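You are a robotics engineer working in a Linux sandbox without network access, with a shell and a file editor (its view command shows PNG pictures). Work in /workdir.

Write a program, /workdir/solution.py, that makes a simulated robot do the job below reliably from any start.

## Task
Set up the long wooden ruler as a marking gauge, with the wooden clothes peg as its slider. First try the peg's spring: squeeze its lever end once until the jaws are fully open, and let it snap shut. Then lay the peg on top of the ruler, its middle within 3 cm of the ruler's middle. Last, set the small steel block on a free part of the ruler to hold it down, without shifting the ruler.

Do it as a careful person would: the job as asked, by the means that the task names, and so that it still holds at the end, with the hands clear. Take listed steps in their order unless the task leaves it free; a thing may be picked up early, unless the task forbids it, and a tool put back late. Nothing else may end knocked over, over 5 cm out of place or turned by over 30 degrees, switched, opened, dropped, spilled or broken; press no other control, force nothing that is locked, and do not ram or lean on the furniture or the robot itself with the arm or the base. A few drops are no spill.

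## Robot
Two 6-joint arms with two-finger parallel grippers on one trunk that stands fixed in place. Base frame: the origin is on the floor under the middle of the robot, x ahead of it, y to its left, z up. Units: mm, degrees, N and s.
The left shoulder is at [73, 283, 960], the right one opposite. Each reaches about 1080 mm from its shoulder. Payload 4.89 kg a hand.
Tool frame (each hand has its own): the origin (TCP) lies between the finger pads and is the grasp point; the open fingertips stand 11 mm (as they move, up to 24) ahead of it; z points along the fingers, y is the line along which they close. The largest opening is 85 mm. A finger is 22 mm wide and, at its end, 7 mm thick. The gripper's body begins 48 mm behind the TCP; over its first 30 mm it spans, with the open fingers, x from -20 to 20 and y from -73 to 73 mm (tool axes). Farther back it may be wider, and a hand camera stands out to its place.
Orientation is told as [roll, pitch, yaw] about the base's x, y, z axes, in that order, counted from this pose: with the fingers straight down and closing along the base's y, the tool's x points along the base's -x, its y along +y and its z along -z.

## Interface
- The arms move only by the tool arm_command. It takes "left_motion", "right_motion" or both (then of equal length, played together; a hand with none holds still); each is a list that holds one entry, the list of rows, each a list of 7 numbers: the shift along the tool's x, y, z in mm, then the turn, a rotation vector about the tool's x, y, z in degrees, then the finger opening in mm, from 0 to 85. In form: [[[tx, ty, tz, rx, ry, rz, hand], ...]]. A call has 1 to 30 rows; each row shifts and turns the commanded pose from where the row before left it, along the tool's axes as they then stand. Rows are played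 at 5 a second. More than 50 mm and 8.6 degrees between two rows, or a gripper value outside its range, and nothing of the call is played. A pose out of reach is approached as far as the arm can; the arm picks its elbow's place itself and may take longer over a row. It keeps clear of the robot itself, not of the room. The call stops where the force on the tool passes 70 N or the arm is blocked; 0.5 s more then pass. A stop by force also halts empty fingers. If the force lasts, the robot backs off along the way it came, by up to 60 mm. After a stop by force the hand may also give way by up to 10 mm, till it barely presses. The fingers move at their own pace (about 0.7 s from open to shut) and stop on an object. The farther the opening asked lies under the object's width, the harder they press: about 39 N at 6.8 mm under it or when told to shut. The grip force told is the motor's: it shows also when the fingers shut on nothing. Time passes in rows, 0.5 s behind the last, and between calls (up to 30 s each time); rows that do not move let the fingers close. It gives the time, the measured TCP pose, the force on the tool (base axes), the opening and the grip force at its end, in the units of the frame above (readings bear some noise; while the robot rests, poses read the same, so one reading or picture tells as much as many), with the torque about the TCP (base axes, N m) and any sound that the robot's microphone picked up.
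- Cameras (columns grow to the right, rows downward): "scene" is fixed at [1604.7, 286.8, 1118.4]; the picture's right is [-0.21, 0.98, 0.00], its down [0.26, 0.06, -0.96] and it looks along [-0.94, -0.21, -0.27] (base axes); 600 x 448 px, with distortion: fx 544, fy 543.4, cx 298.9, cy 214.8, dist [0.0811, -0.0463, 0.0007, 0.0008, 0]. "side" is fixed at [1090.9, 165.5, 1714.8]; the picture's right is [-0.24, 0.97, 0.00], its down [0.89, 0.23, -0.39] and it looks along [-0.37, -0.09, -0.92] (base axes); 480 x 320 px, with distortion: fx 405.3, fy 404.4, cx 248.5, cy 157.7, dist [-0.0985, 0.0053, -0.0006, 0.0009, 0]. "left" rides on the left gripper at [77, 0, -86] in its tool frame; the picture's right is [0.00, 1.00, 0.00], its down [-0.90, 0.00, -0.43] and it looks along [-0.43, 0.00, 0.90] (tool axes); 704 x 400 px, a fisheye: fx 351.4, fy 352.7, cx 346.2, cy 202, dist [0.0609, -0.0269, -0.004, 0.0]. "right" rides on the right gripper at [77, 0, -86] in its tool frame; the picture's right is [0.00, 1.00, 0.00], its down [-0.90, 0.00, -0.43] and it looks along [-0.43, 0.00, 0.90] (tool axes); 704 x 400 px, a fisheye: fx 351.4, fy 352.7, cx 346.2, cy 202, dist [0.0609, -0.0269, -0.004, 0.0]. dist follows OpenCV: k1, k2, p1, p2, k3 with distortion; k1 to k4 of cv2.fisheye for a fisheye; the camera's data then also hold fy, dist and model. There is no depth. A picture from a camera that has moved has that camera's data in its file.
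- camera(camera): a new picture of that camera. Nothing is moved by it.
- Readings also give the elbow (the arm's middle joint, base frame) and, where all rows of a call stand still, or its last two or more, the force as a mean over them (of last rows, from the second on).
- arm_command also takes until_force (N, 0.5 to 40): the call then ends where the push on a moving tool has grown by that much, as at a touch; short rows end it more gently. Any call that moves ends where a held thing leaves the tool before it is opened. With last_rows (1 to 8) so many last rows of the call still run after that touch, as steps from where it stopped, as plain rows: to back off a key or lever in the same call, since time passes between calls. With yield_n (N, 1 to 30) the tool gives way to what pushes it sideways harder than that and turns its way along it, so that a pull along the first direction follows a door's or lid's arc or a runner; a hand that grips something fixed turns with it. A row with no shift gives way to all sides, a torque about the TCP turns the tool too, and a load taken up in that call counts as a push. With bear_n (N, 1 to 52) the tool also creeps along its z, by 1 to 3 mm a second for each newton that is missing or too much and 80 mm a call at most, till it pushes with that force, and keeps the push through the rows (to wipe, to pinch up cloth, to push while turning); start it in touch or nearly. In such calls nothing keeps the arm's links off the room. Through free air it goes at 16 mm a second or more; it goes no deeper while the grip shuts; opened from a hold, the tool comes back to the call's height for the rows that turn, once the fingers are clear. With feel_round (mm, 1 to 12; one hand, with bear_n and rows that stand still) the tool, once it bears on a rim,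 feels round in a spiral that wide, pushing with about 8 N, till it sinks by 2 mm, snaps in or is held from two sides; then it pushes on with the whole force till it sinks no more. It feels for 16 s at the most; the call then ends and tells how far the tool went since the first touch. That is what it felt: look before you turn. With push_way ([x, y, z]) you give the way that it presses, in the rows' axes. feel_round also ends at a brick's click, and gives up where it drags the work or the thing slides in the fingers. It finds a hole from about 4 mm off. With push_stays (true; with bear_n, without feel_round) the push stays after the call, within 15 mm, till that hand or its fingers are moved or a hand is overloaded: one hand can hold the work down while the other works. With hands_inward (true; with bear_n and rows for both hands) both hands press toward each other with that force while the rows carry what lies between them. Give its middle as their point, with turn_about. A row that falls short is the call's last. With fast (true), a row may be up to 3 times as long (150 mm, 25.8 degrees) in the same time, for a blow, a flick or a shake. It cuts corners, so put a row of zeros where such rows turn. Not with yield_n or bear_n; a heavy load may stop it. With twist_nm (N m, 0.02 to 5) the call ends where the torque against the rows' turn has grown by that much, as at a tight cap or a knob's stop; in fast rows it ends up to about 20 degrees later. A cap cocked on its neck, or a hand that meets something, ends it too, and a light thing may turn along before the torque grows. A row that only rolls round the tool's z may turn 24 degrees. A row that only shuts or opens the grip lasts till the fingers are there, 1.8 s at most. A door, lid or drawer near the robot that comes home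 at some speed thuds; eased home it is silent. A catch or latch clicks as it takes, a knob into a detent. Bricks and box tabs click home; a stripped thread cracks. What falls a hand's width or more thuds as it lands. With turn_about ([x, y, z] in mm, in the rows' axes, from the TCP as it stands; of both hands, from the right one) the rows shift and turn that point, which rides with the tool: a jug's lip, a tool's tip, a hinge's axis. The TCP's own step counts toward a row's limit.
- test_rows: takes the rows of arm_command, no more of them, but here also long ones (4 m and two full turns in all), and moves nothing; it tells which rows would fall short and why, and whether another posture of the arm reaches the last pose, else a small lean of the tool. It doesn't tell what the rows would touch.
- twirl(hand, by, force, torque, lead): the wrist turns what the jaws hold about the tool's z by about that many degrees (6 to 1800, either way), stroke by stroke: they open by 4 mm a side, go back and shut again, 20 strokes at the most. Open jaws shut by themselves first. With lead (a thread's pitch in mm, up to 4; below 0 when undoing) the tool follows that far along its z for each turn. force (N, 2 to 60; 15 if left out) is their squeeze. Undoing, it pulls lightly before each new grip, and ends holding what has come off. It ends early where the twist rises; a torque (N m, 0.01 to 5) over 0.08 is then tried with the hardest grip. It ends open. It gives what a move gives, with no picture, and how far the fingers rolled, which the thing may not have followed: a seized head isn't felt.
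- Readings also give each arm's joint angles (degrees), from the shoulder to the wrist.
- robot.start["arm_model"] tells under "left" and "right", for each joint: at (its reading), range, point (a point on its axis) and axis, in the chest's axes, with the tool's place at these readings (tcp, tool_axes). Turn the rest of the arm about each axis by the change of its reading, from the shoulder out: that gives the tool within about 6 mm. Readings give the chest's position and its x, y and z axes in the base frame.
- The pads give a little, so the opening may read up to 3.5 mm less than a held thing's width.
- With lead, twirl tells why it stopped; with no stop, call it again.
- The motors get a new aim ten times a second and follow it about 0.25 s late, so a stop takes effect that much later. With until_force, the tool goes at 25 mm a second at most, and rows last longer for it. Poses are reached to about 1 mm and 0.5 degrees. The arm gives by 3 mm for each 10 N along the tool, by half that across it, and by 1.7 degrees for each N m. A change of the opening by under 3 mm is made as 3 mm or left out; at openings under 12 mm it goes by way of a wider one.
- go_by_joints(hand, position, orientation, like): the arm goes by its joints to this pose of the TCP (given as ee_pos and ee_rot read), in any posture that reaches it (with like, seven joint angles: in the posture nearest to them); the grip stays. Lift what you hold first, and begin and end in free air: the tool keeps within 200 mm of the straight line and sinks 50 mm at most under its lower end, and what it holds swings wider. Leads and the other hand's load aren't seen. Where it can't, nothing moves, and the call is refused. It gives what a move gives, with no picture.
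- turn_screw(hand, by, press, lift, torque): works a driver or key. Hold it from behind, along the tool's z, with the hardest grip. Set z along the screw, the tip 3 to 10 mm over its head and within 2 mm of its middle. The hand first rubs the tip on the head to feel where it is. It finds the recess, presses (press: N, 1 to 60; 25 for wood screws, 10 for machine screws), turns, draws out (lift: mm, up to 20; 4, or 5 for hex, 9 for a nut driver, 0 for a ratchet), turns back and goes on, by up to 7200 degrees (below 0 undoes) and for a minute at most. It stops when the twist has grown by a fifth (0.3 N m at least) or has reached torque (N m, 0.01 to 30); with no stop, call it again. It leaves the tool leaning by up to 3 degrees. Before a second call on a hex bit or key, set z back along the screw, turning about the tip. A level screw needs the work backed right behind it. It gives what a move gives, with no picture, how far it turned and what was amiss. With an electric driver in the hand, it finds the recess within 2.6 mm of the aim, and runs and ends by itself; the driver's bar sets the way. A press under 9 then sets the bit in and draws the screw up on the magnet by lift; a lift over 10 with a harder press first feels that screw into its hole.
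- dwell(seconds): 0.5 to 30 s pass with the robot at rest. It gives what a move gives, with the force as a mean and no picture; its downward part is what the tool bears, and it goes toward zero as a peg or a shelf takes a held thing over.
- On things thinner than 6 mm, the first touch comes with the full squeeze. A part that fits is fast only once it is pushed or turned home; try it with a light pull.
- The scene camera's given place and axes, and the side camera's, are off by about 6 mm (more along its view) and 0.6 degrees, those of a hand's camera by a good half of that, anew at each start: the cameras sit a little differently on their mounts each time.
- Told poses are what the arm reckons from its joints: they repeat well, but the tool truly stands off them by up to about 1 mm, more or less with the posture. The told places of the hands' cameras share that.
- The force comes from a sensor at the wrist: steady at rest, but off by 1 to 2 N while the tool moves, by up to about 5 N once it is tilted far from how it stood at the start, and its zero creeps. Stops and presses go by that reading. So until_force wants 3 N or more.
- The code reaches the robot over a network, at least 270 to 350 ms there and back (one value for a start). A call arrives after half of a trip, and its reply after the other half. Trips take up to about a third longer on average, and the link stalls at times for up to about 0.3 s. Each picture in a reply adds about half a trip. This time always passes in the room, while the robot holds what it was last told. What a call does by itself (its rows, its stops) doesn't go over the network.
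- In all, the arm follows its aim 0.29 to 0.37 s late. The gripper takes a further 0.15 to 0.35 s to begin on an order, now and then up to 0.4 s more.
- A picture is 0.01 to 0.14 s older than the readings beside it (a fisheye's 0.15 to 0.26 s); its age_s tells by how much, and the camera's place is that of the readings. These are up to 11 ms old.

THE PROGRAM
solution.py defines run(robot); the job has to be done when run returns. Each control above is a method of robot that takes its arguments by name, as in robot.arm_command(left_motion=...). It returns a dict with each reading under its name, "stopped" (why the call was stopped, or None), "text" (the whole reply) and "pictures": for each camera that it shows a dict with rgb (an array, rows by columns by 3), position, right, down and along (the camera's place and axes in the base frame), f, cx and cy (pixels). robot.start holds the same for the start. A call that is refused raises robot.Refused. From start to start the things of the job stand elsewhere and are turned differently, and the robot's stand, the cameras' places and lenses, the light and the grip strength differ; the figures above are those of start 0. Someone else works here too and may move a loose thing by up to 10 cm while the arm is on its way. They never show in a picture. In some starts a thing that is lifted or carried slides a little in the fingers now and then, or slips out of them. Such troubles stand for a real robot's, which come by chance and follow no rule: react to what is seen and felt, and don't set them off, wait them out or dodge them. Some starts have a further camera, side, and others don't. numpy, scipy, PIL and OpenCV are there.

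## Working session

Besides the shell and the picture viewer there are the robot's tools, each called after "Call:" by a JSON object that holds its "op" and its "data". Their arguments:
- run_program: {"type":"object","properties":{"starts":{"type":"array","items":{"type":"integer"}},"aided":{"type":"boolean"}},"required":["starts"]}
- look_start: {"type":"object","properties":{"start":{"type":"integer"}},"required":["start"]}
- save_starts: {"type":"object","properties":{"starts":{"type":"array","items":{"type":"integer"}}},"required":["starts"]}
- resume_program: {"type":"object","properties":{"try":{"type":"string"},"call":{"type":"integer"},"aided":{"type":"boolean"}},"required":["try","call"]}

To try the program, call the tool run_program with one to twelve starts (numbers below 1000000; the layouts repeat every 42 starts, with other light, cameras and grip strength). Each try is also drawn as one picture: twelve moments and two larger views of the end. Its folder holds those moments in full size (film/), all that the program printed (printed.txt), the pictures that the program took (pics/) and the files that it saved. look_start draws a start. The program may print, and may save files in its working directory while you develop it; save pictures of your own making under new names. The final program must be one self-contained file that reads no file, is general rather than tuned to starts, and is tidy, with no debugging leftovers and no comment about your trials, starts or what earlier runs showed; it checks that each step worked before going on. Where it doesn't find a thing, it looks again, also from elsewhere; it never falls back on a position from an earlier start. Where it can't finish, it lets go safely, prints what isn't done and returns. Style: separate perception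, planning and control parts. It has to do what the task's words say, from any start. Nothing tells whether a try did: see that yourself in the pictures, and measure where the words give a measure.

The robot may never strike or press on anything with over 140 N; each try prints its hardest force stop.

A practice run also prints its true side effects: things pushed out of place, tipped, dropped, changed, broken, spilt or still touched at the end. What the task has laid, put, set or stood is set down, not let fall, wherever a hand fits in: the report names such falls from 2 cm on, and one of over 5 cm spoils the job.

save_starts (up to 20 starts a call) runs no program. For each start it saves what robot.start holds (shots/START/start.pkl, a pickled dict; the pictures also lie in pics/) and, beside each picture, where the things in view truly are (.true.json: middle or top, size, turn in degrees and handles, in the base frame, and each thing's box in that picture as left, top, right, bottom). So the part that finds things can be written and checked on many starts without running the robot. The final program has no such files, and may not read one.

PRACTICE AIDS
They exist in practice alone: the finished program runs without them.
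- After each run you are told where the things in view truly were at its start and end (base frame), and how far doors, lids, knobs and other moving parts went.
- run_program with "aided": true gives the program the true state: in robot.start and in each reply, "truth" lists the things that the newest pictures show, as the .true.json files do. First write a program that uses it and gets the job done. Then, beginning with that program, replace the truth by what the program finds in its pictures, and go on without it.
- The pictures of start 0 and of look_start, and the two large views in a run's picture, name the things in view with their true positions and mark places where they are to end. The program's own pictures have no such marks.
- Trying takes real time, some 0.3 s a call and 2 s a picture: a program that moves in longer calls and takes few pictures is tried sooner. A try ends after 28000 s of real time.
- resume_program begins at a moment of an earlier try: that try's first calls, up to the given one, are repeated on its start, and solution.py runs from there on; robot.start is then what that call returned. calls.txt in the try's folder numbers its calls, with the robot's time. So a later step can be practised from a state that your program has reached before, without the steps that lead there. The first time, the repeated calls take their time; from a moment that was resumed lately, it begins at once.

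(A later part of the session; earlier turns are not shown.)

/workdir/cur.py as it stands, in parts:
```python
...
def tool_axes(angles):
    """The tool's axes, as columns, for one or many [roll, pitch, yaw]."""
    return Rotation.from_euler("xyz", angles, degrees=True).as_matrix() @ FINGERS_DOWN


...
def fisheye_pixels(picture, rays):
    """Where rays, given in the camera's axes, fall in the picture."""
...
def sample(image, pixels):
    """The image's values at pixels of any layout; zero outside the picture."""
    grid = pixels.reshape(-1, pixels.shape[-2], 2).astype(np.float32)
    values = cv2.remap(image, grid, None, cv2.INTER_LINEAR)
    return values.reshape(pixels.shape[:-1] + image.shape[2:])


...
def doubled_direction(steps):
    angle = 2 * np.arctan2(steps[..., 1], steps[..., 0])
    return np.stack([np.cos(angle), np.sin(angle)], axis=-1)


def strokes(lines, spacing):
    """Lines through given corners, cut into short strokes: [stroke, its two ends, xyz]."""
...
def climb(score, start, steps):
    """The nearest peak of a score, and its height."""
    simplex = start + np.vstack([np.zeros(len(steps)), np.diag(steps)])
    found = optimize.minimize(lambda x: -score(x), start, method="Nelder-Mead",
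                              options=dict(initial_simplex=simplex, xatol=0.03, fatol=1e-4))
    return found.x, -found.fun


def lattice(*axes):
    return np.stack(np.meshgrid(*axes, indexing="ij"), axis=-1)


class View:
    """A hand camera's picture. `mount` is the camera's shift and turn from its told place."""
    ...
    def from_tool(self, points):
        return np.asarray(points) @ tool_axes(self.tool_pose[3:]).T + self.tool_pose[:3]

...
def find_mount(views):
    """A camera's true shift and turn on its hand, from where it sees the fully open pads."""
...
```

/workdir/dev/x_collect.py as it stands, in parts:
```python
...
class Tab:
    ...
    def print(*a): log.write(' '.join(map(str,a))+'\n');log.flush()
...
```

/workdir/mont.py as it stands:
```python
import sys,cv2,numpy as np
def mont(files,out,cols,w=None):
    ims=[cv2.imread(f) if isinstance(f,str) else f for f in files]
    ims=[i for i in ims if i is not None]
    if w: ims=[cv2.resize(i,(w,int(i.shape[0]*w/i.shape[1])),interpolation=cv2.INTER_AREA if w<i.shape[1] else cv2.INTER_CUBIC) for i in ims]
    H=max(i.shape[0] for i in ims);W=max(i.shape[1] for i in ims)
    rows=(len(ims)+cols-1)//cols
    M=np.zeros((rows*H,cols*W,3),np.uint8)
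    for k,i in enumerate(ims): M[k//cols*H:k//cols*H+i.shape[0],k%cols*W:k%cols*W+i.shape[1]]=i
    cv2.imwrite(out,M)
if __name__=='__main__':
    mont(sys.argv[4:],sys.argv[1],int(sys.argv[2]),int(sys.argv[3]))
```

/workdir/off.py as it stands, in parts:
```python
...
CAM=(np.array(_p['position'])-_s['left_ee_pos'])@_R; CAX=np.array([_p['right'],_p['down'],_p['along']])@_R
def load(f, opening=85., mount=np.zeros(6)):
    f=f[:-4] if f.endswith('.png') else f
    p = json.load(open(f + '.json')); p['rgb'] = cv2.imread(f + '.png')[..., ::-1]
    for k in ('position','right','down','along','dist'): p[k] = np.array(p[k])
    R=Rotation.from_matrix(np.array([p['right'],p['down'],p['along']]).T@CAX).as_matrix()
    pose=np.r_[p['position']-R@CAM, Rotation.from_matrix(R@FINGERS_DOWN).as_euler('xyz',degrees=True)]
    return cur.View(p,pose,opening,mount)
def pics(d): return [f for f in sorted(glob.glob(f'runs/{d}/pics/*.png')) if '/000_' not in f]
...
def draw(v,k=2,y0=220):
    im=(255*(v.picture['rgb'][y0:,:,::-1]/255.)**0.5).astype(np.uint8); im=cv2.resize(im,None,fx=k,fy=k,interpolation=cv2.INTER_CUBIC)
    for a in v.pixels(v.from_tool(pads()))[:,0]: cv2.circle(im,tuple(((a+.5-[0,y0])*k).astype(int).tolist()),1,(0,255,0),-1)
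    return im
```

View /workdir/v/a.png

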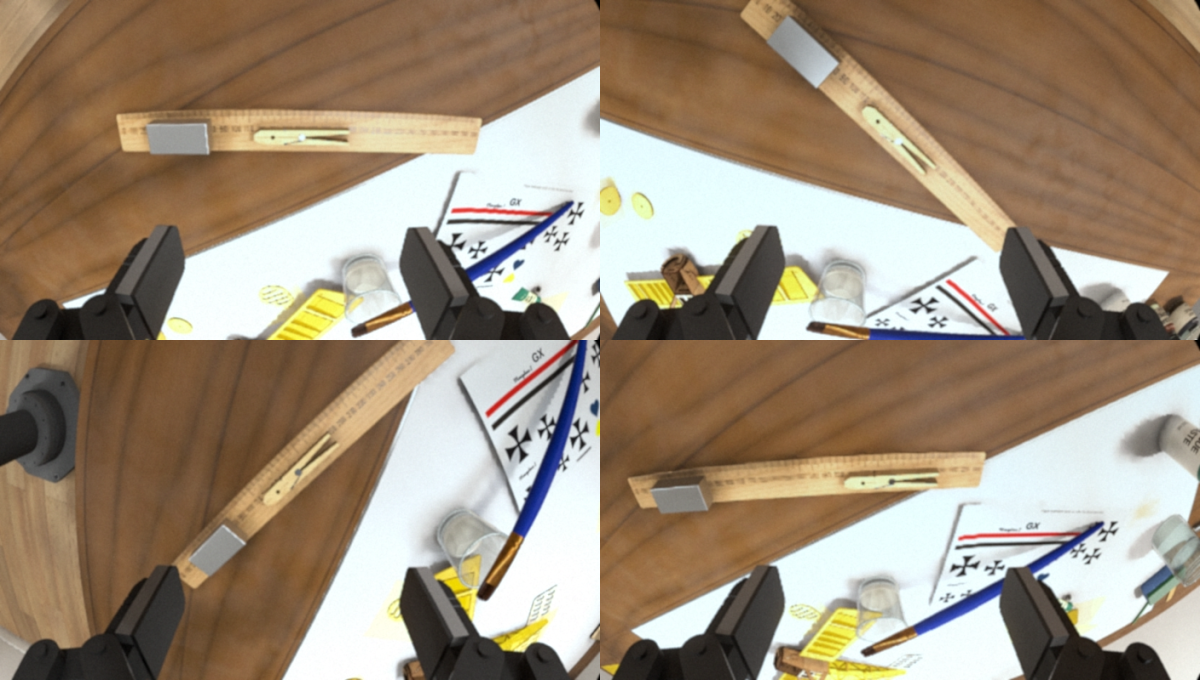

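Call:
{"op": "run_program", "data": {"starts": [4673,4888], "aided": true}}

```text
start 4673: the program ran to its end; ended at 326 s after 114 calls; force stops 0; side effects: none; picture: runs/022_start4673/film.png
truly, at the start (base frame, mm): clothes peg lever middle [841.0, -93.0, 764.0], turned to -0.0 degrees (shut 0.0, open 14.0); clothes peg middle [835.0, -89.0, 764.0], turned -90.0 degrees; ruler middle [946.0, 307.0, 761.0], turned 62.0 degrees; steel block middle [937.0, -123.0, 767.0], turned -56.0 degrees
truly, at the end (base frame, mm): clothes peg lever middle [948.0, 300.0, 767.0], turned to -0.0 degrees (shut 0.0, open 14.0); clothes peg middle [944.0, 306.0, 767.0], turned -118.0 degrees; ruler middle [946.0, 307.0, 761.0], turned 62.0 degrees; steel block middle [905.0, 225.0, 770.0], turned -28.0 degrees
truly, parts that move: clothes peg lever turns from 0 (shut) to 14 (open) degrees: -0 at the start, -0 to 14 on the way, -0 at the end; water mister trigger turns from 0 (shut) to 20 (open) degrees: -0 at the start, -0 to -0 on the way, -0 at the end
Looking again, as the peg is not where it was.
The marking gauge is set up.

start 4888: the program ran to its end; ended at 319 s after 115 calls; force stops 0; side effects: none; picture: runs/022_start4888/film.png
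truly, at the start (base frame, mm): clothes peg lever middle [958.0, -217.0, 764.0], turned to -0.0 degrees (shut 0.0, open 14.0); clothes peg middle [952.0, -213.0, 764.0], turned -90.0 degrees; ruler middle [839.0, -57.0, 761.0], turned -173.0 degrees; steel block middle [833.0, -136.0, 767.0], turned -146.0 degrees
truly, at the end (base frame, mm): clothes peg lever middle [837.0, -60.0, 767.0], turned to -0.0 degrees (shut 0.0, open 14.0); clothes peg middle [840.0, -53.0, 767.0], turned -173.0 degrees; ruler middle [839.0, -57.0, 761.0], turned -173.0 degrees; steel block middle [925.0, -46.0, 770.0], turned -84.0 degrees
truly, parts that move: clothes peg lever turns from 0 (shut) to 14 (open) degrees: -0 at the start, -0 to 14.1 on the way, -0 at the end; water mister trigger turns from 0 (shut) to 20 (open) degrees: -0 at the start, -0 to -0 on the way, -0 at the end; dial turns from 0 (shut) to 355 (open) degrees: 0 at the start, 0 to 0 on the way, 0 at the end
Taking the block back, as the ruler is not where it was.
The marking gauge is set up.
```

```bash
cd /workdir && for s in 4673 4888; do echo == $s; grep -E "table|feel|ruler|CARRY|gape|felt" runs/022_start$s/log.txt | cut -c1-105; done
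```

```text
== 4673
table 763.0 764.0
  fit ruler 3.0 [946.18, 304.3, 763.0, 62.51] 0.7
  follow ruler True [946.38, 307.72, 763.0, 62.41] 0.68
  feel True 759.33 29.6 [0.1, 0.1, 0.8]
  gape 13.5
  felt 13.16
  gape 0.0
  follow ruler True [946.42, 304.84, 759.33, 62.43] 0.84
CARRY left peg 9.0 [180, -9, 0, -5.0, 0.0, False] [946.42, 304.84, 762.33, 62.43] 777.33 True
  follow ruler True [946.28, 304.9, 759.33, 62.47] 0.83
CARRY left peg 9.0 [270, -3, 0, 0.0, 0.0, False] [946.28, 304.9, 762.33, 62.47] 777.33 True
  feel True 759.31 85.2 [0.1, 0.3, 1.1]
  shows_ruler True
  feel True 764.96 72.1 [0.4, -0.1, 0.9]
  follow ruler True [946.27, 304.73, 759.31, 62.47] 0.83
CARRY right block 15.0 [0, -3, 0, 0.0, 0.0, False] [860.0, 24.0, 759.31, 40.0] 777.31 False
  feel True 759.54 43.2 [0.2, -0.4, 1.4]
  feel True 762.37 24.8 [0.1, 0.3, 0.1]
  follow ruler True [946.23, 304.91, 759.31, 62.46] 0.85
CARRY left block 15.0 [0, 0, 0, 0.0, 0.0, False] [904.58, 225.05, 762.31, 62.46] 777.31 True
  feel True 759.72 43.2 [0.3, -0.5, 1.4]
  shows_ruler True
  feel True 767.24 24.8 [0.1, -0.2, 0.1]
  follow ruler True [946.3, 304.86, 759.31, 62.46] 0.64
== 4888
table 762.0 708.0
  fit ruler 3.0 [837.24, -54.77, 762.0, 6.72] 0.73
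  follow ruler True [840.04, -55.59, 762.0, 6.6] 0.64
CARRY right peg 9.0 [0, 0, 0, -5.0, 0.0, False] [860.0, -256.0, 762.0, 80.0] 780.0 False
  feel True 760.04 30.3 [-1.6, 0.7, 0.8]
  feel True 762.43 11.1 [0.4, 0.5, -0.2]
  follow ruler True [841.44, -54.37, 760.04, 6.62] 0.67
  feel True 760.04 30.0 [-0.5, -0.3, 0.1]
  gape 15.0
  felt 13.37
  gape 1.5
  follow ruler True [841.04, -54.85, 760.04, 6.65] 0.65
CARRY right peg 9.0 [0, 0, 0, -5.0, 0.0, False] [841.04, -54.85, 763.04, 6.65] 790.04 True
  feel True 760.02 30.3 [0.0, -0.2, 0.5]
  shows_ruler True
  feel True 765.99 11.1 [0.3, -0.1, 1.0]
  follow ruler True [841.17, -54.85, 760.02, 6.63] 0.61
CARRY right block 15.0 [180, -9, 0, 0.0, 0.0, False] [927.11, -44.86, 763.02, 186.63] 787.04 True
  feel True 759.86 42.9 [0.0, 0.3, 0.5]
  shows_ruler False
  feel True 762.96 25.2 [0.5, 0.4, 0.0]
  follow ruler True [841.21, -54.53, 759.86, 6.59] 0.63
CARRY right block 15.0 [180, -9, 0, 0.0, 0.0, False] [926.93, -44.63, 762.86, 186.59] 786.88 True
  feel True 760.01 43.3 [-0.2, 0.4, -0.3]
  shows_ruler False
  feel True 769.32 24.8 [-0.2, 0.1, -0.2]
  follow ruler True [841.55, -54.48, 759.86, 6.74] 0.51
```

```bash
cd /workdir && export OMP_NUM_THREADS=1 && grep mount runs/022_*/log.txt && python3 - <<'EOF'
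from off import *
from mont import mont
d='022_start4888'
A=[pickle.load(open(f'runs/{d}/{i:02d}.pkl','rb')) for i in (3,4,5)]
v=View(*A[1]); R=tool_axes(v.tool_pose[3:]); print((v.picture['position']-v.tool_pose[:3])@R, v.opening)
P=pics('020_start4888'); m=find_mount([load(f) for f in P[3:6]]); print(m.round(2))
mont([draw(v),draw(load(P[4],85,m))],'v/a.png',1)
EOF
```

```text
runs/022_start4673/log.txt:  mount [0.12, -0.33, 11.98, 0.07, -0.02, 0.3]
runs/022_start4673/log.txt:  mount [0.12, 2.74, -5.7, 0.11, 0.07, -0.04]
runs/022_start4888/log.txt:  mount [-2.07, 1.24, 2.69, -0.02, 0.1, -0.0]
runs/022_start4888/log.txt:  mount [-0.42, 0.89, -6.14, 0.07, 0.06, 0.05]
[ 76.44699776  -0.5498849  -86.01013987] 85.1
[-1.   -1.59 -0.13  0.1   0.02  0.06]
```

View /workdir/v/a.png

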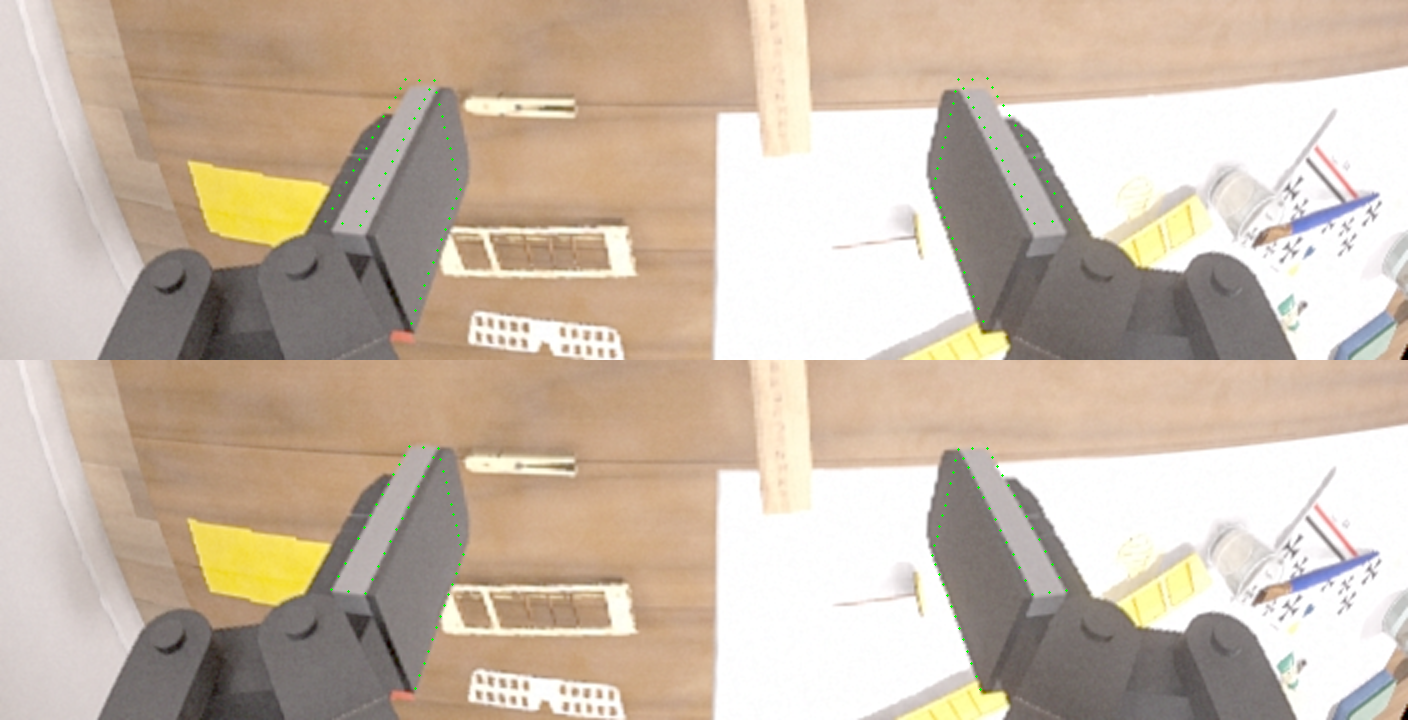

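```bash
cd /workdir && export OMP_NUM_THREADS=1 && python3 - <<'EOF'
from off import *
import collections
for k in (0,1,2,3,4673,4888,999999):
    s=pickle.load(open(f'shots/{k}/start.pkl','rb'))
    print(k,[(((np.array(s['pictures'][h]['position'])-s[h+'_ee_pos'])@tool_axes(s[h+'_ee_rot'])).round(1).tolist(), (np.array(s['pictures'][h]['along'])@tool_axes(s[h+'_ee_rot'])).round(3).tolist()) for h in ('left','right')])
D=collections.defaultdict(list)
for d in sorted(glob.glob('runs/01[145]_*'))+glob.glob('runs/022_*'):
    for f in sorted(glob.glob(d+'/[0-9]*.pkl')):
        p,t,o,m=pickle.load(open(f,'rb')); e=(np.array(p['position'])-t[:3])@tool_axes(t[3:])-CAM
        n=int(f.split('/')[-1][:-4]); D[n if n<6 else ('high' if t[2]>880 else 'hover' if t[2]>830 else 'low')].append(np.linalg.norm(e))
for k,v in D.items(): print(k,len(v),np.percentile(v,[50,90,99,100]).round(1))
EOF
grep "look [0-5] " runs/022_start4888/log.txt
```

```text
0 [([76.9, 0.2, -86.4], [-0.43, -0.001, 0.903]), ([76.9, -0.1, -86.0], [-0.43, -0.001, 0.903])]
1 [([76.9, 0.4, -86.5], [-0.431, 0.0, 0.902]), ([76.9, -0.3, -86.1], [-0.43, 0.001, 0.903])]
2 [([76.9, -0.6, -86.4], [-0.43, -0.001, 0.903]), ([76.8, 0.1, -85.9], [-0.43, -0.0, 0.903])]
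3 [([76.6, 0.0, -86.4], [-0.43, 0.0, 0.903]), ([76.9, 0.3, -86.2], [-0.429, 0.001, 0.903])]
4673 [([76.7, 0.7, -86.4], [-0.43, 0.001, 0.903]), ([77.0, -0.1, -86.0], [-0.43, 0.001, 0.903])]
4888 [([77.2, 0.1, -86.3], [-0.429, 0.001, 0.903]), ([76.6, -0.1, -86.1], [-0.429, 0.001, 0.903])]
999999 [([77.4, 0.3, -86.5], [-0.429, 0.001, 0.903]), ([76.6, -0.3, -86.0], [-0.429, 0.001, 0.903])]
0 38 [0.6 1.1 2.1 2.6]
1 38 [0.6 0.9 2.1 2.7]
2 38 [0.5 0.9 2.2 2.2]
3 38 [0.6 0.9 1.3 1.5]
4 38 [0.6 0.8 1.3 1.5]
5 38 [0.6 0.9 1.1 1.1]
hover 201 [0.6 0.9 2.2 2.3]
low 448 [0.6 0.9 2.1 2.4]
high 178 [0.6 0.9 2.5 2.6]
look 0 6.0 left [730.3, 330.1, 1060.2, -0.1, 0.1, 0.1] 85.1
look 1 10.0 left [810.0, 111.7, 1060.1, 0.1, 7.9, 0.0] 85.1
look 2 19.3 left [920.5, 150.0, 990.1, -0.1, 25.2, 139.9] 85.1
look 3 32.6 right [688.9, -329.9, 1060.3, 0.0, 0.0, 0.0] 85.1
look 4 36.6 right [799.7, -99.7, 1060.7, 0.1, 7.9, 0.0] 85.1
look 5 45.8 right [920.7, -150.5, 989.4, -0.2, 24.7, -140.1] 85.1
```

```bash
cd /workdir && export OMP_NUM_THREADS=1 && nproc && cat > t21.py <<'EOF'
from off import *
from multiprocessing import Pool
import time
def parts(views):
    front, back, inner, outer, tip, root = 12.9, -10.9, 42.6, 47.7, 4.4, -28.2
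    pads = strokes([[(x, side * y, z) for x, y, z in line] for side in (-1, 1) for line in (
        [(front, inner, tip), (front, outer, tip), (front, outer, root), (front, inner, root),
         (front, inner, tip), (back, inner, tip), (back, inner, root)],
        [(front, inner, tip), (front, outer, tip)] * 2)], spacing=2.5)
    view = views[0]
    rays = (view.from_tool(pads) - view.position) @ view.axes.T
    edges = np.mean([other.edges for other in views], axis=0)
    def score(shift, turn):
        turn = Rotation.from_rotvec(turn, degrees=True).as_matrix()
        ends = fisheye_pixels(view.picture, (rays - shift[..., None, None, :]) @ turn.T)
        wanted = doubled_direction(ends[..., 1, :] - ends[..., 0, :])
        return (sample(edges, ends.mean(-2)) * wanted).sum(-1).mean(-1)
    return score
def one(a):
    d,k=a
    if glob.glob(d+'/00.pkl'): V=[View(*pickle.load(open(f'{d}/{i:02d}.pkl','rb'))[:3]) for i in range(k,k+3)]
    else: V=[load(f) for f in pics(d[5:])[k:k+3]]
    score=parts(V); t=time.process_time()
    sw=np.arange(-12,12.1,.6); sh=lattice(np.arange(-21,21.1,1.4),sw,sw)[...,::-1]
    S=np.array([score(l,np.zeros(3)) for l in sh]); pk=np.argwhere(S==ndimage.maximum_filter(S,3)); pk=pk[np.argsort(-S[tuple(pk.T)])[:12]]
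    F=[climb(lambda x:score(x[:3],x[3:])-.04*(x[3:]**2).sum(),np.r_[sh[tuple(p)],0,0,0],[.4,.4,.8,.2,.2,.3]) for p in pk]
    b=int(np.argmax([f[1] for f in F])); far=[f[1] for f in F if np.linalg.norm(f[0][:3]-F[b][0][:3])>2]
    first=min(i for i,f in enumerate(F) if f[1]>F[b][1]-.03)
    return d[5:],k,first,F[0],F[b],max(far,default=0),time.process_time()-t
R=Pool(4).map(one,[(d,k) for d in sorted(glob.glob('runs/01[14589]_*')+glob.glob('runs/02[02]_*')) for k in (0,3)])
print(len(R),'best',np.percentile([r[4][1] for r in R],[0,5,50,100]).round(2),'rival',np.percentile([r[5] for r in R],[50,95,100]).round(2),'time',np.mean([r[6] for r in R]))
for r in R:
    if np.linalg.norm(r[3][0][:3]-r[4][0][:3])>1.2 or r[4][1]-r[5]<.1: print(*r[:3],r[3][0].round(1)[:3],round(r[3][1],2),r[4][0].round(1),round(r[4][1],2),round(r[5],2))
EOF
python3 t21.py
```

```text
1
148 best [0.62 0.64 0.67 0.7 ] rival [0.59 0.61 0.63] time 2.295425958695946
011_start85 0 0 [1.9 1.  1.9] 0.67 [ 1.9  1.   1.9 -0.   0.1 -0.1] 0.67 0.58
011_start85 3 0 [-1.4 -1.6  0.5] 0.66 [-1.4 -1.6  0.5  0.1  0.1  0.1] 0.66 0.59
011_start86 0 0 [ 0.9  0.6 -0.8] 0.69 [ 0.9  0.6 -0.8  0.1 -0.1 -0.1] 0.69 0.59
011_start86 3 0 [ 2.3 -0.1  1.9] 0.66 [ 2.3 -0.1  1.9  0.1  0.   0. ] 0.66 0.6
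011_start87 3 0 [-2.3  3.  -0.1] 0.67 [-2.3  3.  -0.1  0.  -0.   0.2] 0.67 0.58
011_start88 0 0 [3.7 6.5 2.8] 0.64 [ 3.7  6.5  2.8  0.   0.2 -0. ] 0.64 0.55
011_start88 3 0 [1.9 0.8 4.7] 0.67 [ 1.9  0.8  4.7  0.2  0.  -0.1] 0.67 0.61
011_start89 0 0 [-0.6 -1.1 -0.5] 0.68 [-0.6 -1.1 -0.5  0.1 -0.   0.1] 0.68 0.59
011_start89 3 0 [ 1.7  0.5 -2.7] 0.67 [ 1.7  0.5 -2.7  0.1  0.1  0.1] 0.67 0.59
011_start90 0 0 [-1.8 -0.9  5.7] 0.67 [-1.8 -0.9  5.7  0.1  0.1 -0. ] 0.67 0.59
011_start90 3 0 [ 4.3  1.9 -1.6] 0.64 [ 4.3  1.9 -1.6  0.1  0.   0.1] 0.64 0.58
011_start92 0 0 [ 0.1  1.6 -2.2] 0.68 [ 0.1  1.6 -2.2  0.2  0.  -0.1] 0.68 0.59
011_start93 0 0 [-2.   4.4  1. ] 0.66 [-2.   4.4  1.   0.1  0.   0.2] 0.66 0.59
011_start93 3 0 [-3.9  2.3 -3.7] 0.67 [-3.9  2.3 -3.7  0.1 -0.  -0.2] 0.67 0.61
011_start94 3 0 [-3.2  0.3  5.9] 0.66 [-3.2  0.3  5.9  0.3  0.   0. ] 0.66 0.57
011_start95 0 0 [-0.8 -1.2 -3. ] 0.67 [-0.8 -1.2 -3.   0.  -0.1 -0.5] 0.67 0.59
011_start95 3 1 [  0.    2.9 -12.6] 0.63 [-0.1  0.1 -6.9  0.1  0.   0. ] 0.67 0.63
011_start96 0 0 [-2.5 -0.4 -0.7] 0.69 [-2.5 -0.4 -0.7  0.   0.   0.2] 0.69 0.59
011_start97 0 0 [-3.5  1.  -1.9] 0.64 [-3.5  1.  -1.9  0.2  0.  -0.4] 0.64 0.57
011_start97 3 0 [ 2.4 -1.6  0.4] 0.67 [ 2.4 -1.6  0.4  0.  -0.   0.1] 0.67 0.59
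014_start100 3 0 [-2.4 -0.7 -2.9] 0.67 [-2.4 -0.7 -2.9  0.1  0.1  0.1] 0.67 0.61
014_start101 0 0 [-1.5  0.5 -0.2] 0.67 [-1.5  0.5 -0.2  0.1 -0.  -0.1] 0.67 0.58
014_start101 3 0 [ 1.1 -1.4  3.5] 0.67 [ 1.1 -1.4  3.5  0.   0.1 -0.1] 0.67 0.59
014_start102 0 0 [-0.3  1.1  5.7] 0.68 [-0.3  1.1  5.7 -0.   0.   0. ] 0.68 0.58
014_start102 3 0 [ 0.3 -4.7  4.5] 0.68 [ 0.3 -4.7  4.5  0.2 -0.1 -0.1] 0.68 0.59
014_start103 0 0 [-0.8 -1.1  5. ] 0.64 [-0.8 -1.1  5.   0.3 -0.1  0.3] 0.64 0.57
014_start103 3 0 [ 1.7  0.  -8.5] 0.67 [ 1.7  0.  -8.5 -0.1  0.2  0.1] 0.67 0.59
014_start104 0 0 [ 2.5 -1.1  2.7] 0.66 [ 2.5 -1.1  2.7  0.1 -0.   0.1] 0.66 0.57
014_start104 3 0 [-2.2 -1.8 -4.5] 0.67 [-2.2 -1.8 -4.5  0.2  0.   0.2] 0.67 0.58
014_start105 3 0 [ 0.6 -2.4 -5.9] 0.66 [ 0.6 -2.4 -5.9  0.4  0.1  0.3] 0.66 0.61
014_start106 0 0 [ 3.1  2.4 -3.8] 0.66 [ 3.1  2.4 -3.8  0.1 -0.   0. ] 0.66 0.57
014_start106 3 0 [-4.6 -0.7  2.4] 0.66 [-4.6 -0.7  2.4  0.3  0.1  0. ] 0.66 0.6
014_start107 0 0 [-0.6 -0.7  0.2] 0.69 [-0.6 -0.7  0.2  0.1  0.   0.1] 0.69 0.61
014_start107 3 0 [-0.6  2.2  5.9] 0.68 [-0.6  2.2  5.9 -0.   0.1  0.1] 0.68 0.59
014_start108 0 0 [ 2.9  0.7 -0.5] 0.63 [ 2.9  0.7 -0.5  0.2  0.   0. ] 0.63 0.54
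014_start108 3 0 [-0.5  1.5 -6.2] 0.68 [-0.5  1.5 -6.2  0.1  0.   0. ] 0.68 0.61
014_start111 0 0 [-4.7  2.8  1.8] 0.66 [-4.7  2.8  1.8 -0.1  0.1  0.1] 0.66 0.57
014_start111 3 0 [ 1.7 -1.8 -6.9] 0.68 [ 1.7 -1.8 -6.9  0.1 -0.   0.2] 0.68 0.58
014_start98 3 0 [-0.   1.1  1.4] 0.68 [-0.   1.1  1.4  0.   0.   0.1] 0.68 0.59
014_start99 0 0 [-4.4 -1.9 -2.2] 0.66 [-4.4 -1.9 -2.2  0.2 -0.1 -0.5] 0.66 0.58
014_start99 3 0 [ 1.8  1.8 -2.1] 0.66 [ 1.8  1.8 -2.1  0.1 -0.   0.2] 0.66 0.59
015_start110 0 0 [-2.4  5.8 -1.6] 0.64 [-2.4  5.8 -1.6  0.2  0.1  0.3] 0.64 0.56
015_start110 3 0 [-3.1 -0.1 -0.9] 0.66 [-3.1 -0.1 -0.9  0.2  0.1  0.3] 0.66 0.58
015_start113 0 0 [-2.9 -0.1 -2.2] 0.66 [-2.9 -0.1 -2.2  0.1 -0.   0. ] 0.66 0.58
015_start113 3 0 [ 0.6  0.6 -1. ] 0.67 [ 0.6  0.6 -1.   0.1  0.  -0.1] 0.67 0.6
015_start114 0 0 [-1.9  3.6  6.7] 0.67 [-1.9  3.6  6.7  0.1  0.1  0. ] 0.67 0.58
015_start114 3 0 [-1.2 -0.2  1.2] 0.69 [-1.2 -0.2  1.2  0.1 -0.   0.2] 0.69 0.6
015_start115 0 0 [ 1.9 -3.6  3.7] 0.65 [ 1.9 -3.6  3.7  0.   0.1  0. ] 0.65 0.55
015_start115 3 0 [ 0.6 -0.1  0.1] 0.69 [ 0.6 -0.1  0.1  0.1  0.1  0.1] 0.69 0.61
015_start116 0 0 [-1.8  1.4  1.9] 0.65 [-1.8  1.4  1.9 -0.1  0.1  0.1] 0.65 0.59
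015_start116 3 0 [ 2.2 -1.1 -1.3] 0.68 [ 2.2 -1.1 -1.3  0.2  0.   0.4] 0.68 0.59
015_start117 3 0 [-3.9  1.2  0.9] 0.68 [-3.9  1.2  0.9  0.1 -0.  -0.1] 0.68 0.61
015_start118 3 0 [-0.6 -0.7  0.7] 0.67 [-0.6 -0.7  0.7  0.1  0.   0.2] 0.67 0.59
015_start119 3 0 [2.  2.2 3.6] 0.67 [2.  2.2 3.6 0.  0.  0.2] 0.67 0.59
015_start120 0 0 [ 3.5  3.2 -2.7] 0.62 [ 3.5  3.2 -2.7  0.   0.1  0.3] 0.62 0.54
015_start120 3 0 [ 1.2 -1.9 -5.3] 0.65 [ 1.2 -1.9 -5.3  0.   0.1 -0. ] 0.65 0.59
015_start121 0 0 [3.6 0.5 5.2] 0.67 [3.6 0.5 5.2 0.1 0.  0. ] 0.67 0.57
015_start121 3 0 [-0.3  1.1  4.7] 0.66 [-0.3  1.1  4.7  0.1 -0.1 -0.1] 0.66 0.59
015_start122 0 0 [ 6.2 -0.4 -1.2] 0.65 [ 6.2 -0.4 -1.2 -0.  -0.1 -0.1] 0.65 0.56
015_start122 3 0 [-0.1 -0.8 -3.6] 0.67 [-0.1 -0.8 -3.6 -0.  -0.1  0.3] 0.67 0.59
015_start91 0 0 [ 0.6  1.1 -5.9] 0.65 [ 0.6  1.1 -5.9  0.   0.1  0.2] 0.65 0.57
015_start91 3 0 [ 3.1 -4.2 -3.3] 0.67 [ 3.1 -4.2 -3.3  0.1  0.1 -0.1] 0.67 0.59
018_start5490 0 0 [ 2.5 -0.3 -1.5] 0.66 [ 2.5 -0.3 -1.5  0.1  0.  -0.1] 0.66 0.58
018_start5490 3 1 [ 2.8  2.9 -4.4] 0.59 [ 2.7 -0.2  1.2  0.4  0.   0.5] 0.69 0.59
018_start5533 0 0 [-4.6  0.8 -7. ] 0.64 [-4.6  0.8 -7.   0.2  0.  -0.2] 0.64 0.58
018_start5533 3 0 [-0.5 -3.3 -1.2] 0.65 [-0.5 -3.3 -1.2  0.5 -0.1  0. ] 0.65 0.58
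018_start5576 0 0 [0.5 1.6 4.9] 0.63 [0.5 1.6 4.9 0.1 0.1 0. ] 0.63 0.59
018_start5576 3 0 [-0.7  0.4  2.3] 0.67 [-0.7  0.4  2.3  0.1  0.1  0.1] 0.67 0.59
018_start5619 0 0 [-2.2 -1.6  3.4] 0.7 [-2.2 -1.6  3.4  0.1 -0.  -0.1] 0.7 0.61
018_start5619 3 0 [-0.6 -0.2  3.1] 0.68 [-0.6 -0.2  3.1  0.   0.   0.1] 0.68 0.59
018_start5662 0 1 [-0.9  3.2 -6.6] 0.56 [-1.   0.5 -1.   0.2  0.1 -0.4] 0.65 0.56
018_start5705 3 0 [3.  1.3 0.4] 0.67 [ 3.   1.3  0.4  0.  -0.  -0.1] 0.67 0.59
018_start5748 0 0 [-1.  -4.   5.4] 0.67 [-1.  -4.   5.4  0.2  0.1 -0.3] 0.67 0.57
018_start5791 0 0 [-0.4  1.6  2.7] 0.69 [-0.4  1.6  2.7  0.2 -0.1 -0.2] 0.69 0.59
018_start5791 3 0 [ 3.7  2.  -1.3] 0.68 [ 3.7  2.  -1.3 -0.2 -0.1 -0.3] 0.68 0.59
018_start5877 0 0 [-0.2  4.  10.5] 0.66 [-0.2  4.  10.5  0.1 -0.1  0.3] 0.66 0.58
018_start5877 3 0 [-2.9 -2.3  2.2] 0.67 [-2.9 -2.3  2.2  0.3  0.2 -0.2] 0.67 0.59
018_start5920 0 0 [-0.6  3.6 -2.2] 0.68 [-0.6  3.6 -2.2  0.1 -0.  -0. ] 0.68 0.58
018_start5920 3 0 [-0.6  1.2 -4.7] 0.66 [-0.6  1.2 -4.7  0.1  0.1  0.1] 0.66 0.59
018_start5963 0 0 [-0.5  1.8  2.6] 0.67 [-0.5  1.8  2.6  0.1 -0.1 -0.3] 0.67 0.59
018_start5963 3 0 [-0.6  1.2 -1.3] 0.7 [-0.6  1.2 -1.3  0.1 -0.1 -0.2] 0.7 0.62
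019_start4974 0 0 [-3.6 -1.6  0.1] 0.66 [-3.6 -1.6  0.1  0.   0.  -0.3] 0.66 0.57
019_start4974 3 0 [1.2 0.3 3.7] 0.66 [ 1.2  0.3  3.7  0.1  0.1 -0. ] 0.66 0.58
019_start5017 0 0 [ 1.5 -0.2 -1.9] 0.67 [ 1.5 -0.2 -1.9  0.2  0.  -0.2] 0.67 0.57
019_start5017 3 0 [-0.6  2.5  3.2] 0.66 [-0.6  2.5  3.2  0.3 -0.2 -0.3] 0.66 0.58
019_start5060 3 0 [0.3 3.1 0.1] 0.68 [0.3 3.1 0.1 0.1 0.1 0.1] 0.68 0.59
019_start5103 3 0 [ 0.1 -0.3  2.8] 0.67 [ 0.1 -0.3  2.8  0.1  0.1 -0. ] 0.67 0.6
019_start5146 0 0 [-1.9  1.4 -3. ] 0.68 [-1.9  1.4 -3.   0.1 -0.   0.2] 0.68 0.58
019_start5146 3 0 [-0.8  0.6  7.9] 0.66 [-0.8  0.6  7.9  0.2 -0.  -0.3] 0.66 0.58
019_start5189 0 0 [0.9 0.8 8.6] 0.67 [ 0.9  0.8  8.6  0.2  0.  -0.2] 0.67 0.59
019_start5232 0 1 [-3.   1.7 -4.2] 0.61 [-2.9 -1.2  1.7  0.1  0.1 -0.1] 0.68 0.61
019_start5232 3 0 [-0.6  3.  -2.7] 0.64 [-0.6  3.  -2.7  0.2 -0.   0.1] 0.64 0.6
019_start5275 3 0 [ 2.3 -0.1 -0.4] 0.69 [ 2.3 -0.1 -0.4  0.1  0.1  0.2] 0.69 0.61
019_start5318 0 0 [-0.  -0.2  4.8] 0.68 [-0.  -0.2  4.8 -0.   0.1  0. ] 0.68 0.59
019_start5318 3 1 [-2.3  5.9 -8.2] 0.6 [-2.3  3.3 -2.5 -0.   0.1  0.1] 0.65 0.6
019_start5361 0 0 [-0.1  1.6  4. ] 0.67 [-0.1  1.6  4.   0.   0.1  0.2] 0.67 0.58
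019_start5361 3 0 [-3.2  1.8 -1.3] 0.65 [-3.2  1.8 -1.3 -0.   0.  -0.1] 0.65 0.6
019_start5404 3 0 [-1.4  2.  -2.2] 0.67 [-1.4  2.  -2.2  0.1 -0.   0.3] 0.67 0.59
019_start5447 0 0 [-0.2 -1.4 -5.8] 0.67 [-0.2 -1.4 -5.8  0.1  0.  -0.2] 0.67 0.59
019_start5447 3 0 [-0.5  3.  -4.3] 0.66 [-0.5  3.  -4.3  0.1  0.  -0.1] 0.66 0.58
020_start4458 0 0 [ 1.1  4.1 -2.3] 0.66 [ 1.1  4.1 -2.3  0.3  0.1  0.2] 0.66 0.58
020_start4458 3 0 [-0.1  0.1  6.6] 0.67 [-0.1  0.1  6.6  0.2 -0.   0.2] 0.67 0.6
020_start4501 0 0 [-2.2 -2.2  0.6] 0.68 [-2.2 -2.2  0.6  0.  -0.  -0. ] 0.68 0.58
020_start4501 3 0 [-1.8  3.3 -1.4] 0.66 [-1.8  3.3 -1.4  0.   0.1  0.1] 0.66 0.59
020_start4544 3 1 [ 3.3  3.5 -8.5] 0.59 [ 3.3  0.6 -3.2  0.2  0.   0.2] 0.64 0.59
020_start4587 0 0 [-3.  -1.3  0.1] 0.66 [-3.  -1.3  0.1  0.2 -0.  -0. ] 0.66 0.6
020_start4587 3 0 [-0.5  4.1  1. ] 0.67 [-0.5  4.1  1.   0.2  0.  -0.1] 0.67 0.6
020_start4630 0 0 [-0.6 -1.7  0.6] 0.67 [-0.6 -1.7  0.6  0.1  0.   0. ] 0.67 0.57
020_start4630 3 0 [ 0.4 -2.9 -2.4] 0.68 [ 0.4 -2.9 -2.4  0.1  0.  -0.2] 0.68 0.6
020_start4673 0 1 [1.2 2.3 6.9] 0.58 [ 1.2 -0.  11.9  0.   0.1  0.1] 0.66 0.58
020_start4673 3 0 [-0.5  3.  -5.2] 0.67 [-0.5  3.  -5.2  0.  -0.  -0. ] 0.67 0.61
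020_start4716 0 0 [ 0.7  3.2 -2.5] 0.66 [ 0.7  3.2 -2.5  0.2  0.  -0. ] 0.66 0.56
020_start4759 0 1 [ 0.   3.5 -8.2] 0.6 [ 0.1  0.8 -2.5 -0.  -0.  -0.2] 0.67 0.6
020_start4759 3 0 [-0.4 -1.2  0.1] 0.68 [-0.4 -1.2  0.1  0.  -0.  -0.1] 0.68 0.59
020_start4802 0 0 [ 1.9 -3.2  2.8] 0.64 [ 1.9 -3.2  2.8  0.1  0.  -0.1] 0.64 0.56
020_start4802 3 0 [-0.7  0.2  0.8] 0.68 [-0.7  0.2  0.8  0.  -0.   0.3] 0.68 0.62
020_start4845 0 0 [ 1.  -1.3  7.2] 0.65 [ 1.  -1.3  7.2  0.1 -0.1 -0.3] 0.65 0.57
020_start4845 3 0 [2.  2.8 0.9] 0.68 [ 2.   2.8  0.9  0.1  0.  -0.1] 0.68 0.58
020_start4888 0 0 [-2.3  0.4  2.6] 0.65 [-2.3  0.4  2.6  0.1  0.1 -0.1] 0.65 0.56
020_start4888 3 1 [-1.1  1.2 -5.9] 0.6 [-1.1 -1.2 -0.7 -0.  -0.   0.1] 0.65 0.6
020_start4931 0 0 [0.5 1.6 4.1] 0.66 [ 0.5  1.6  4.1 -0.   0.1 -0.3] 0.66 0.56
020_start4931 3 0 [-1.2  3.7  2. ] 0.67 [-1.2  3.7  2.   0.4  0.1  0.2] 0.67 0.62
022_start4673 0 0 [ 0.3 -0.3 12. ] 0.66 [ 0.3 -0.3 12.   0.   0.1  0.2] 0.66 0.59
022_start4673 3 0 [ 0.1  2.9 -5.8] 0.67 [ 0.1  2.9 -5.8  0.   0.1 -0. ] 0.67 0.61
022_start4888 3 0 [-0.5 -1.5 -1.2] 0.65 [-0.5 -1.5 -1.2  0.1  0.   0.1] 0.65 0.6
```

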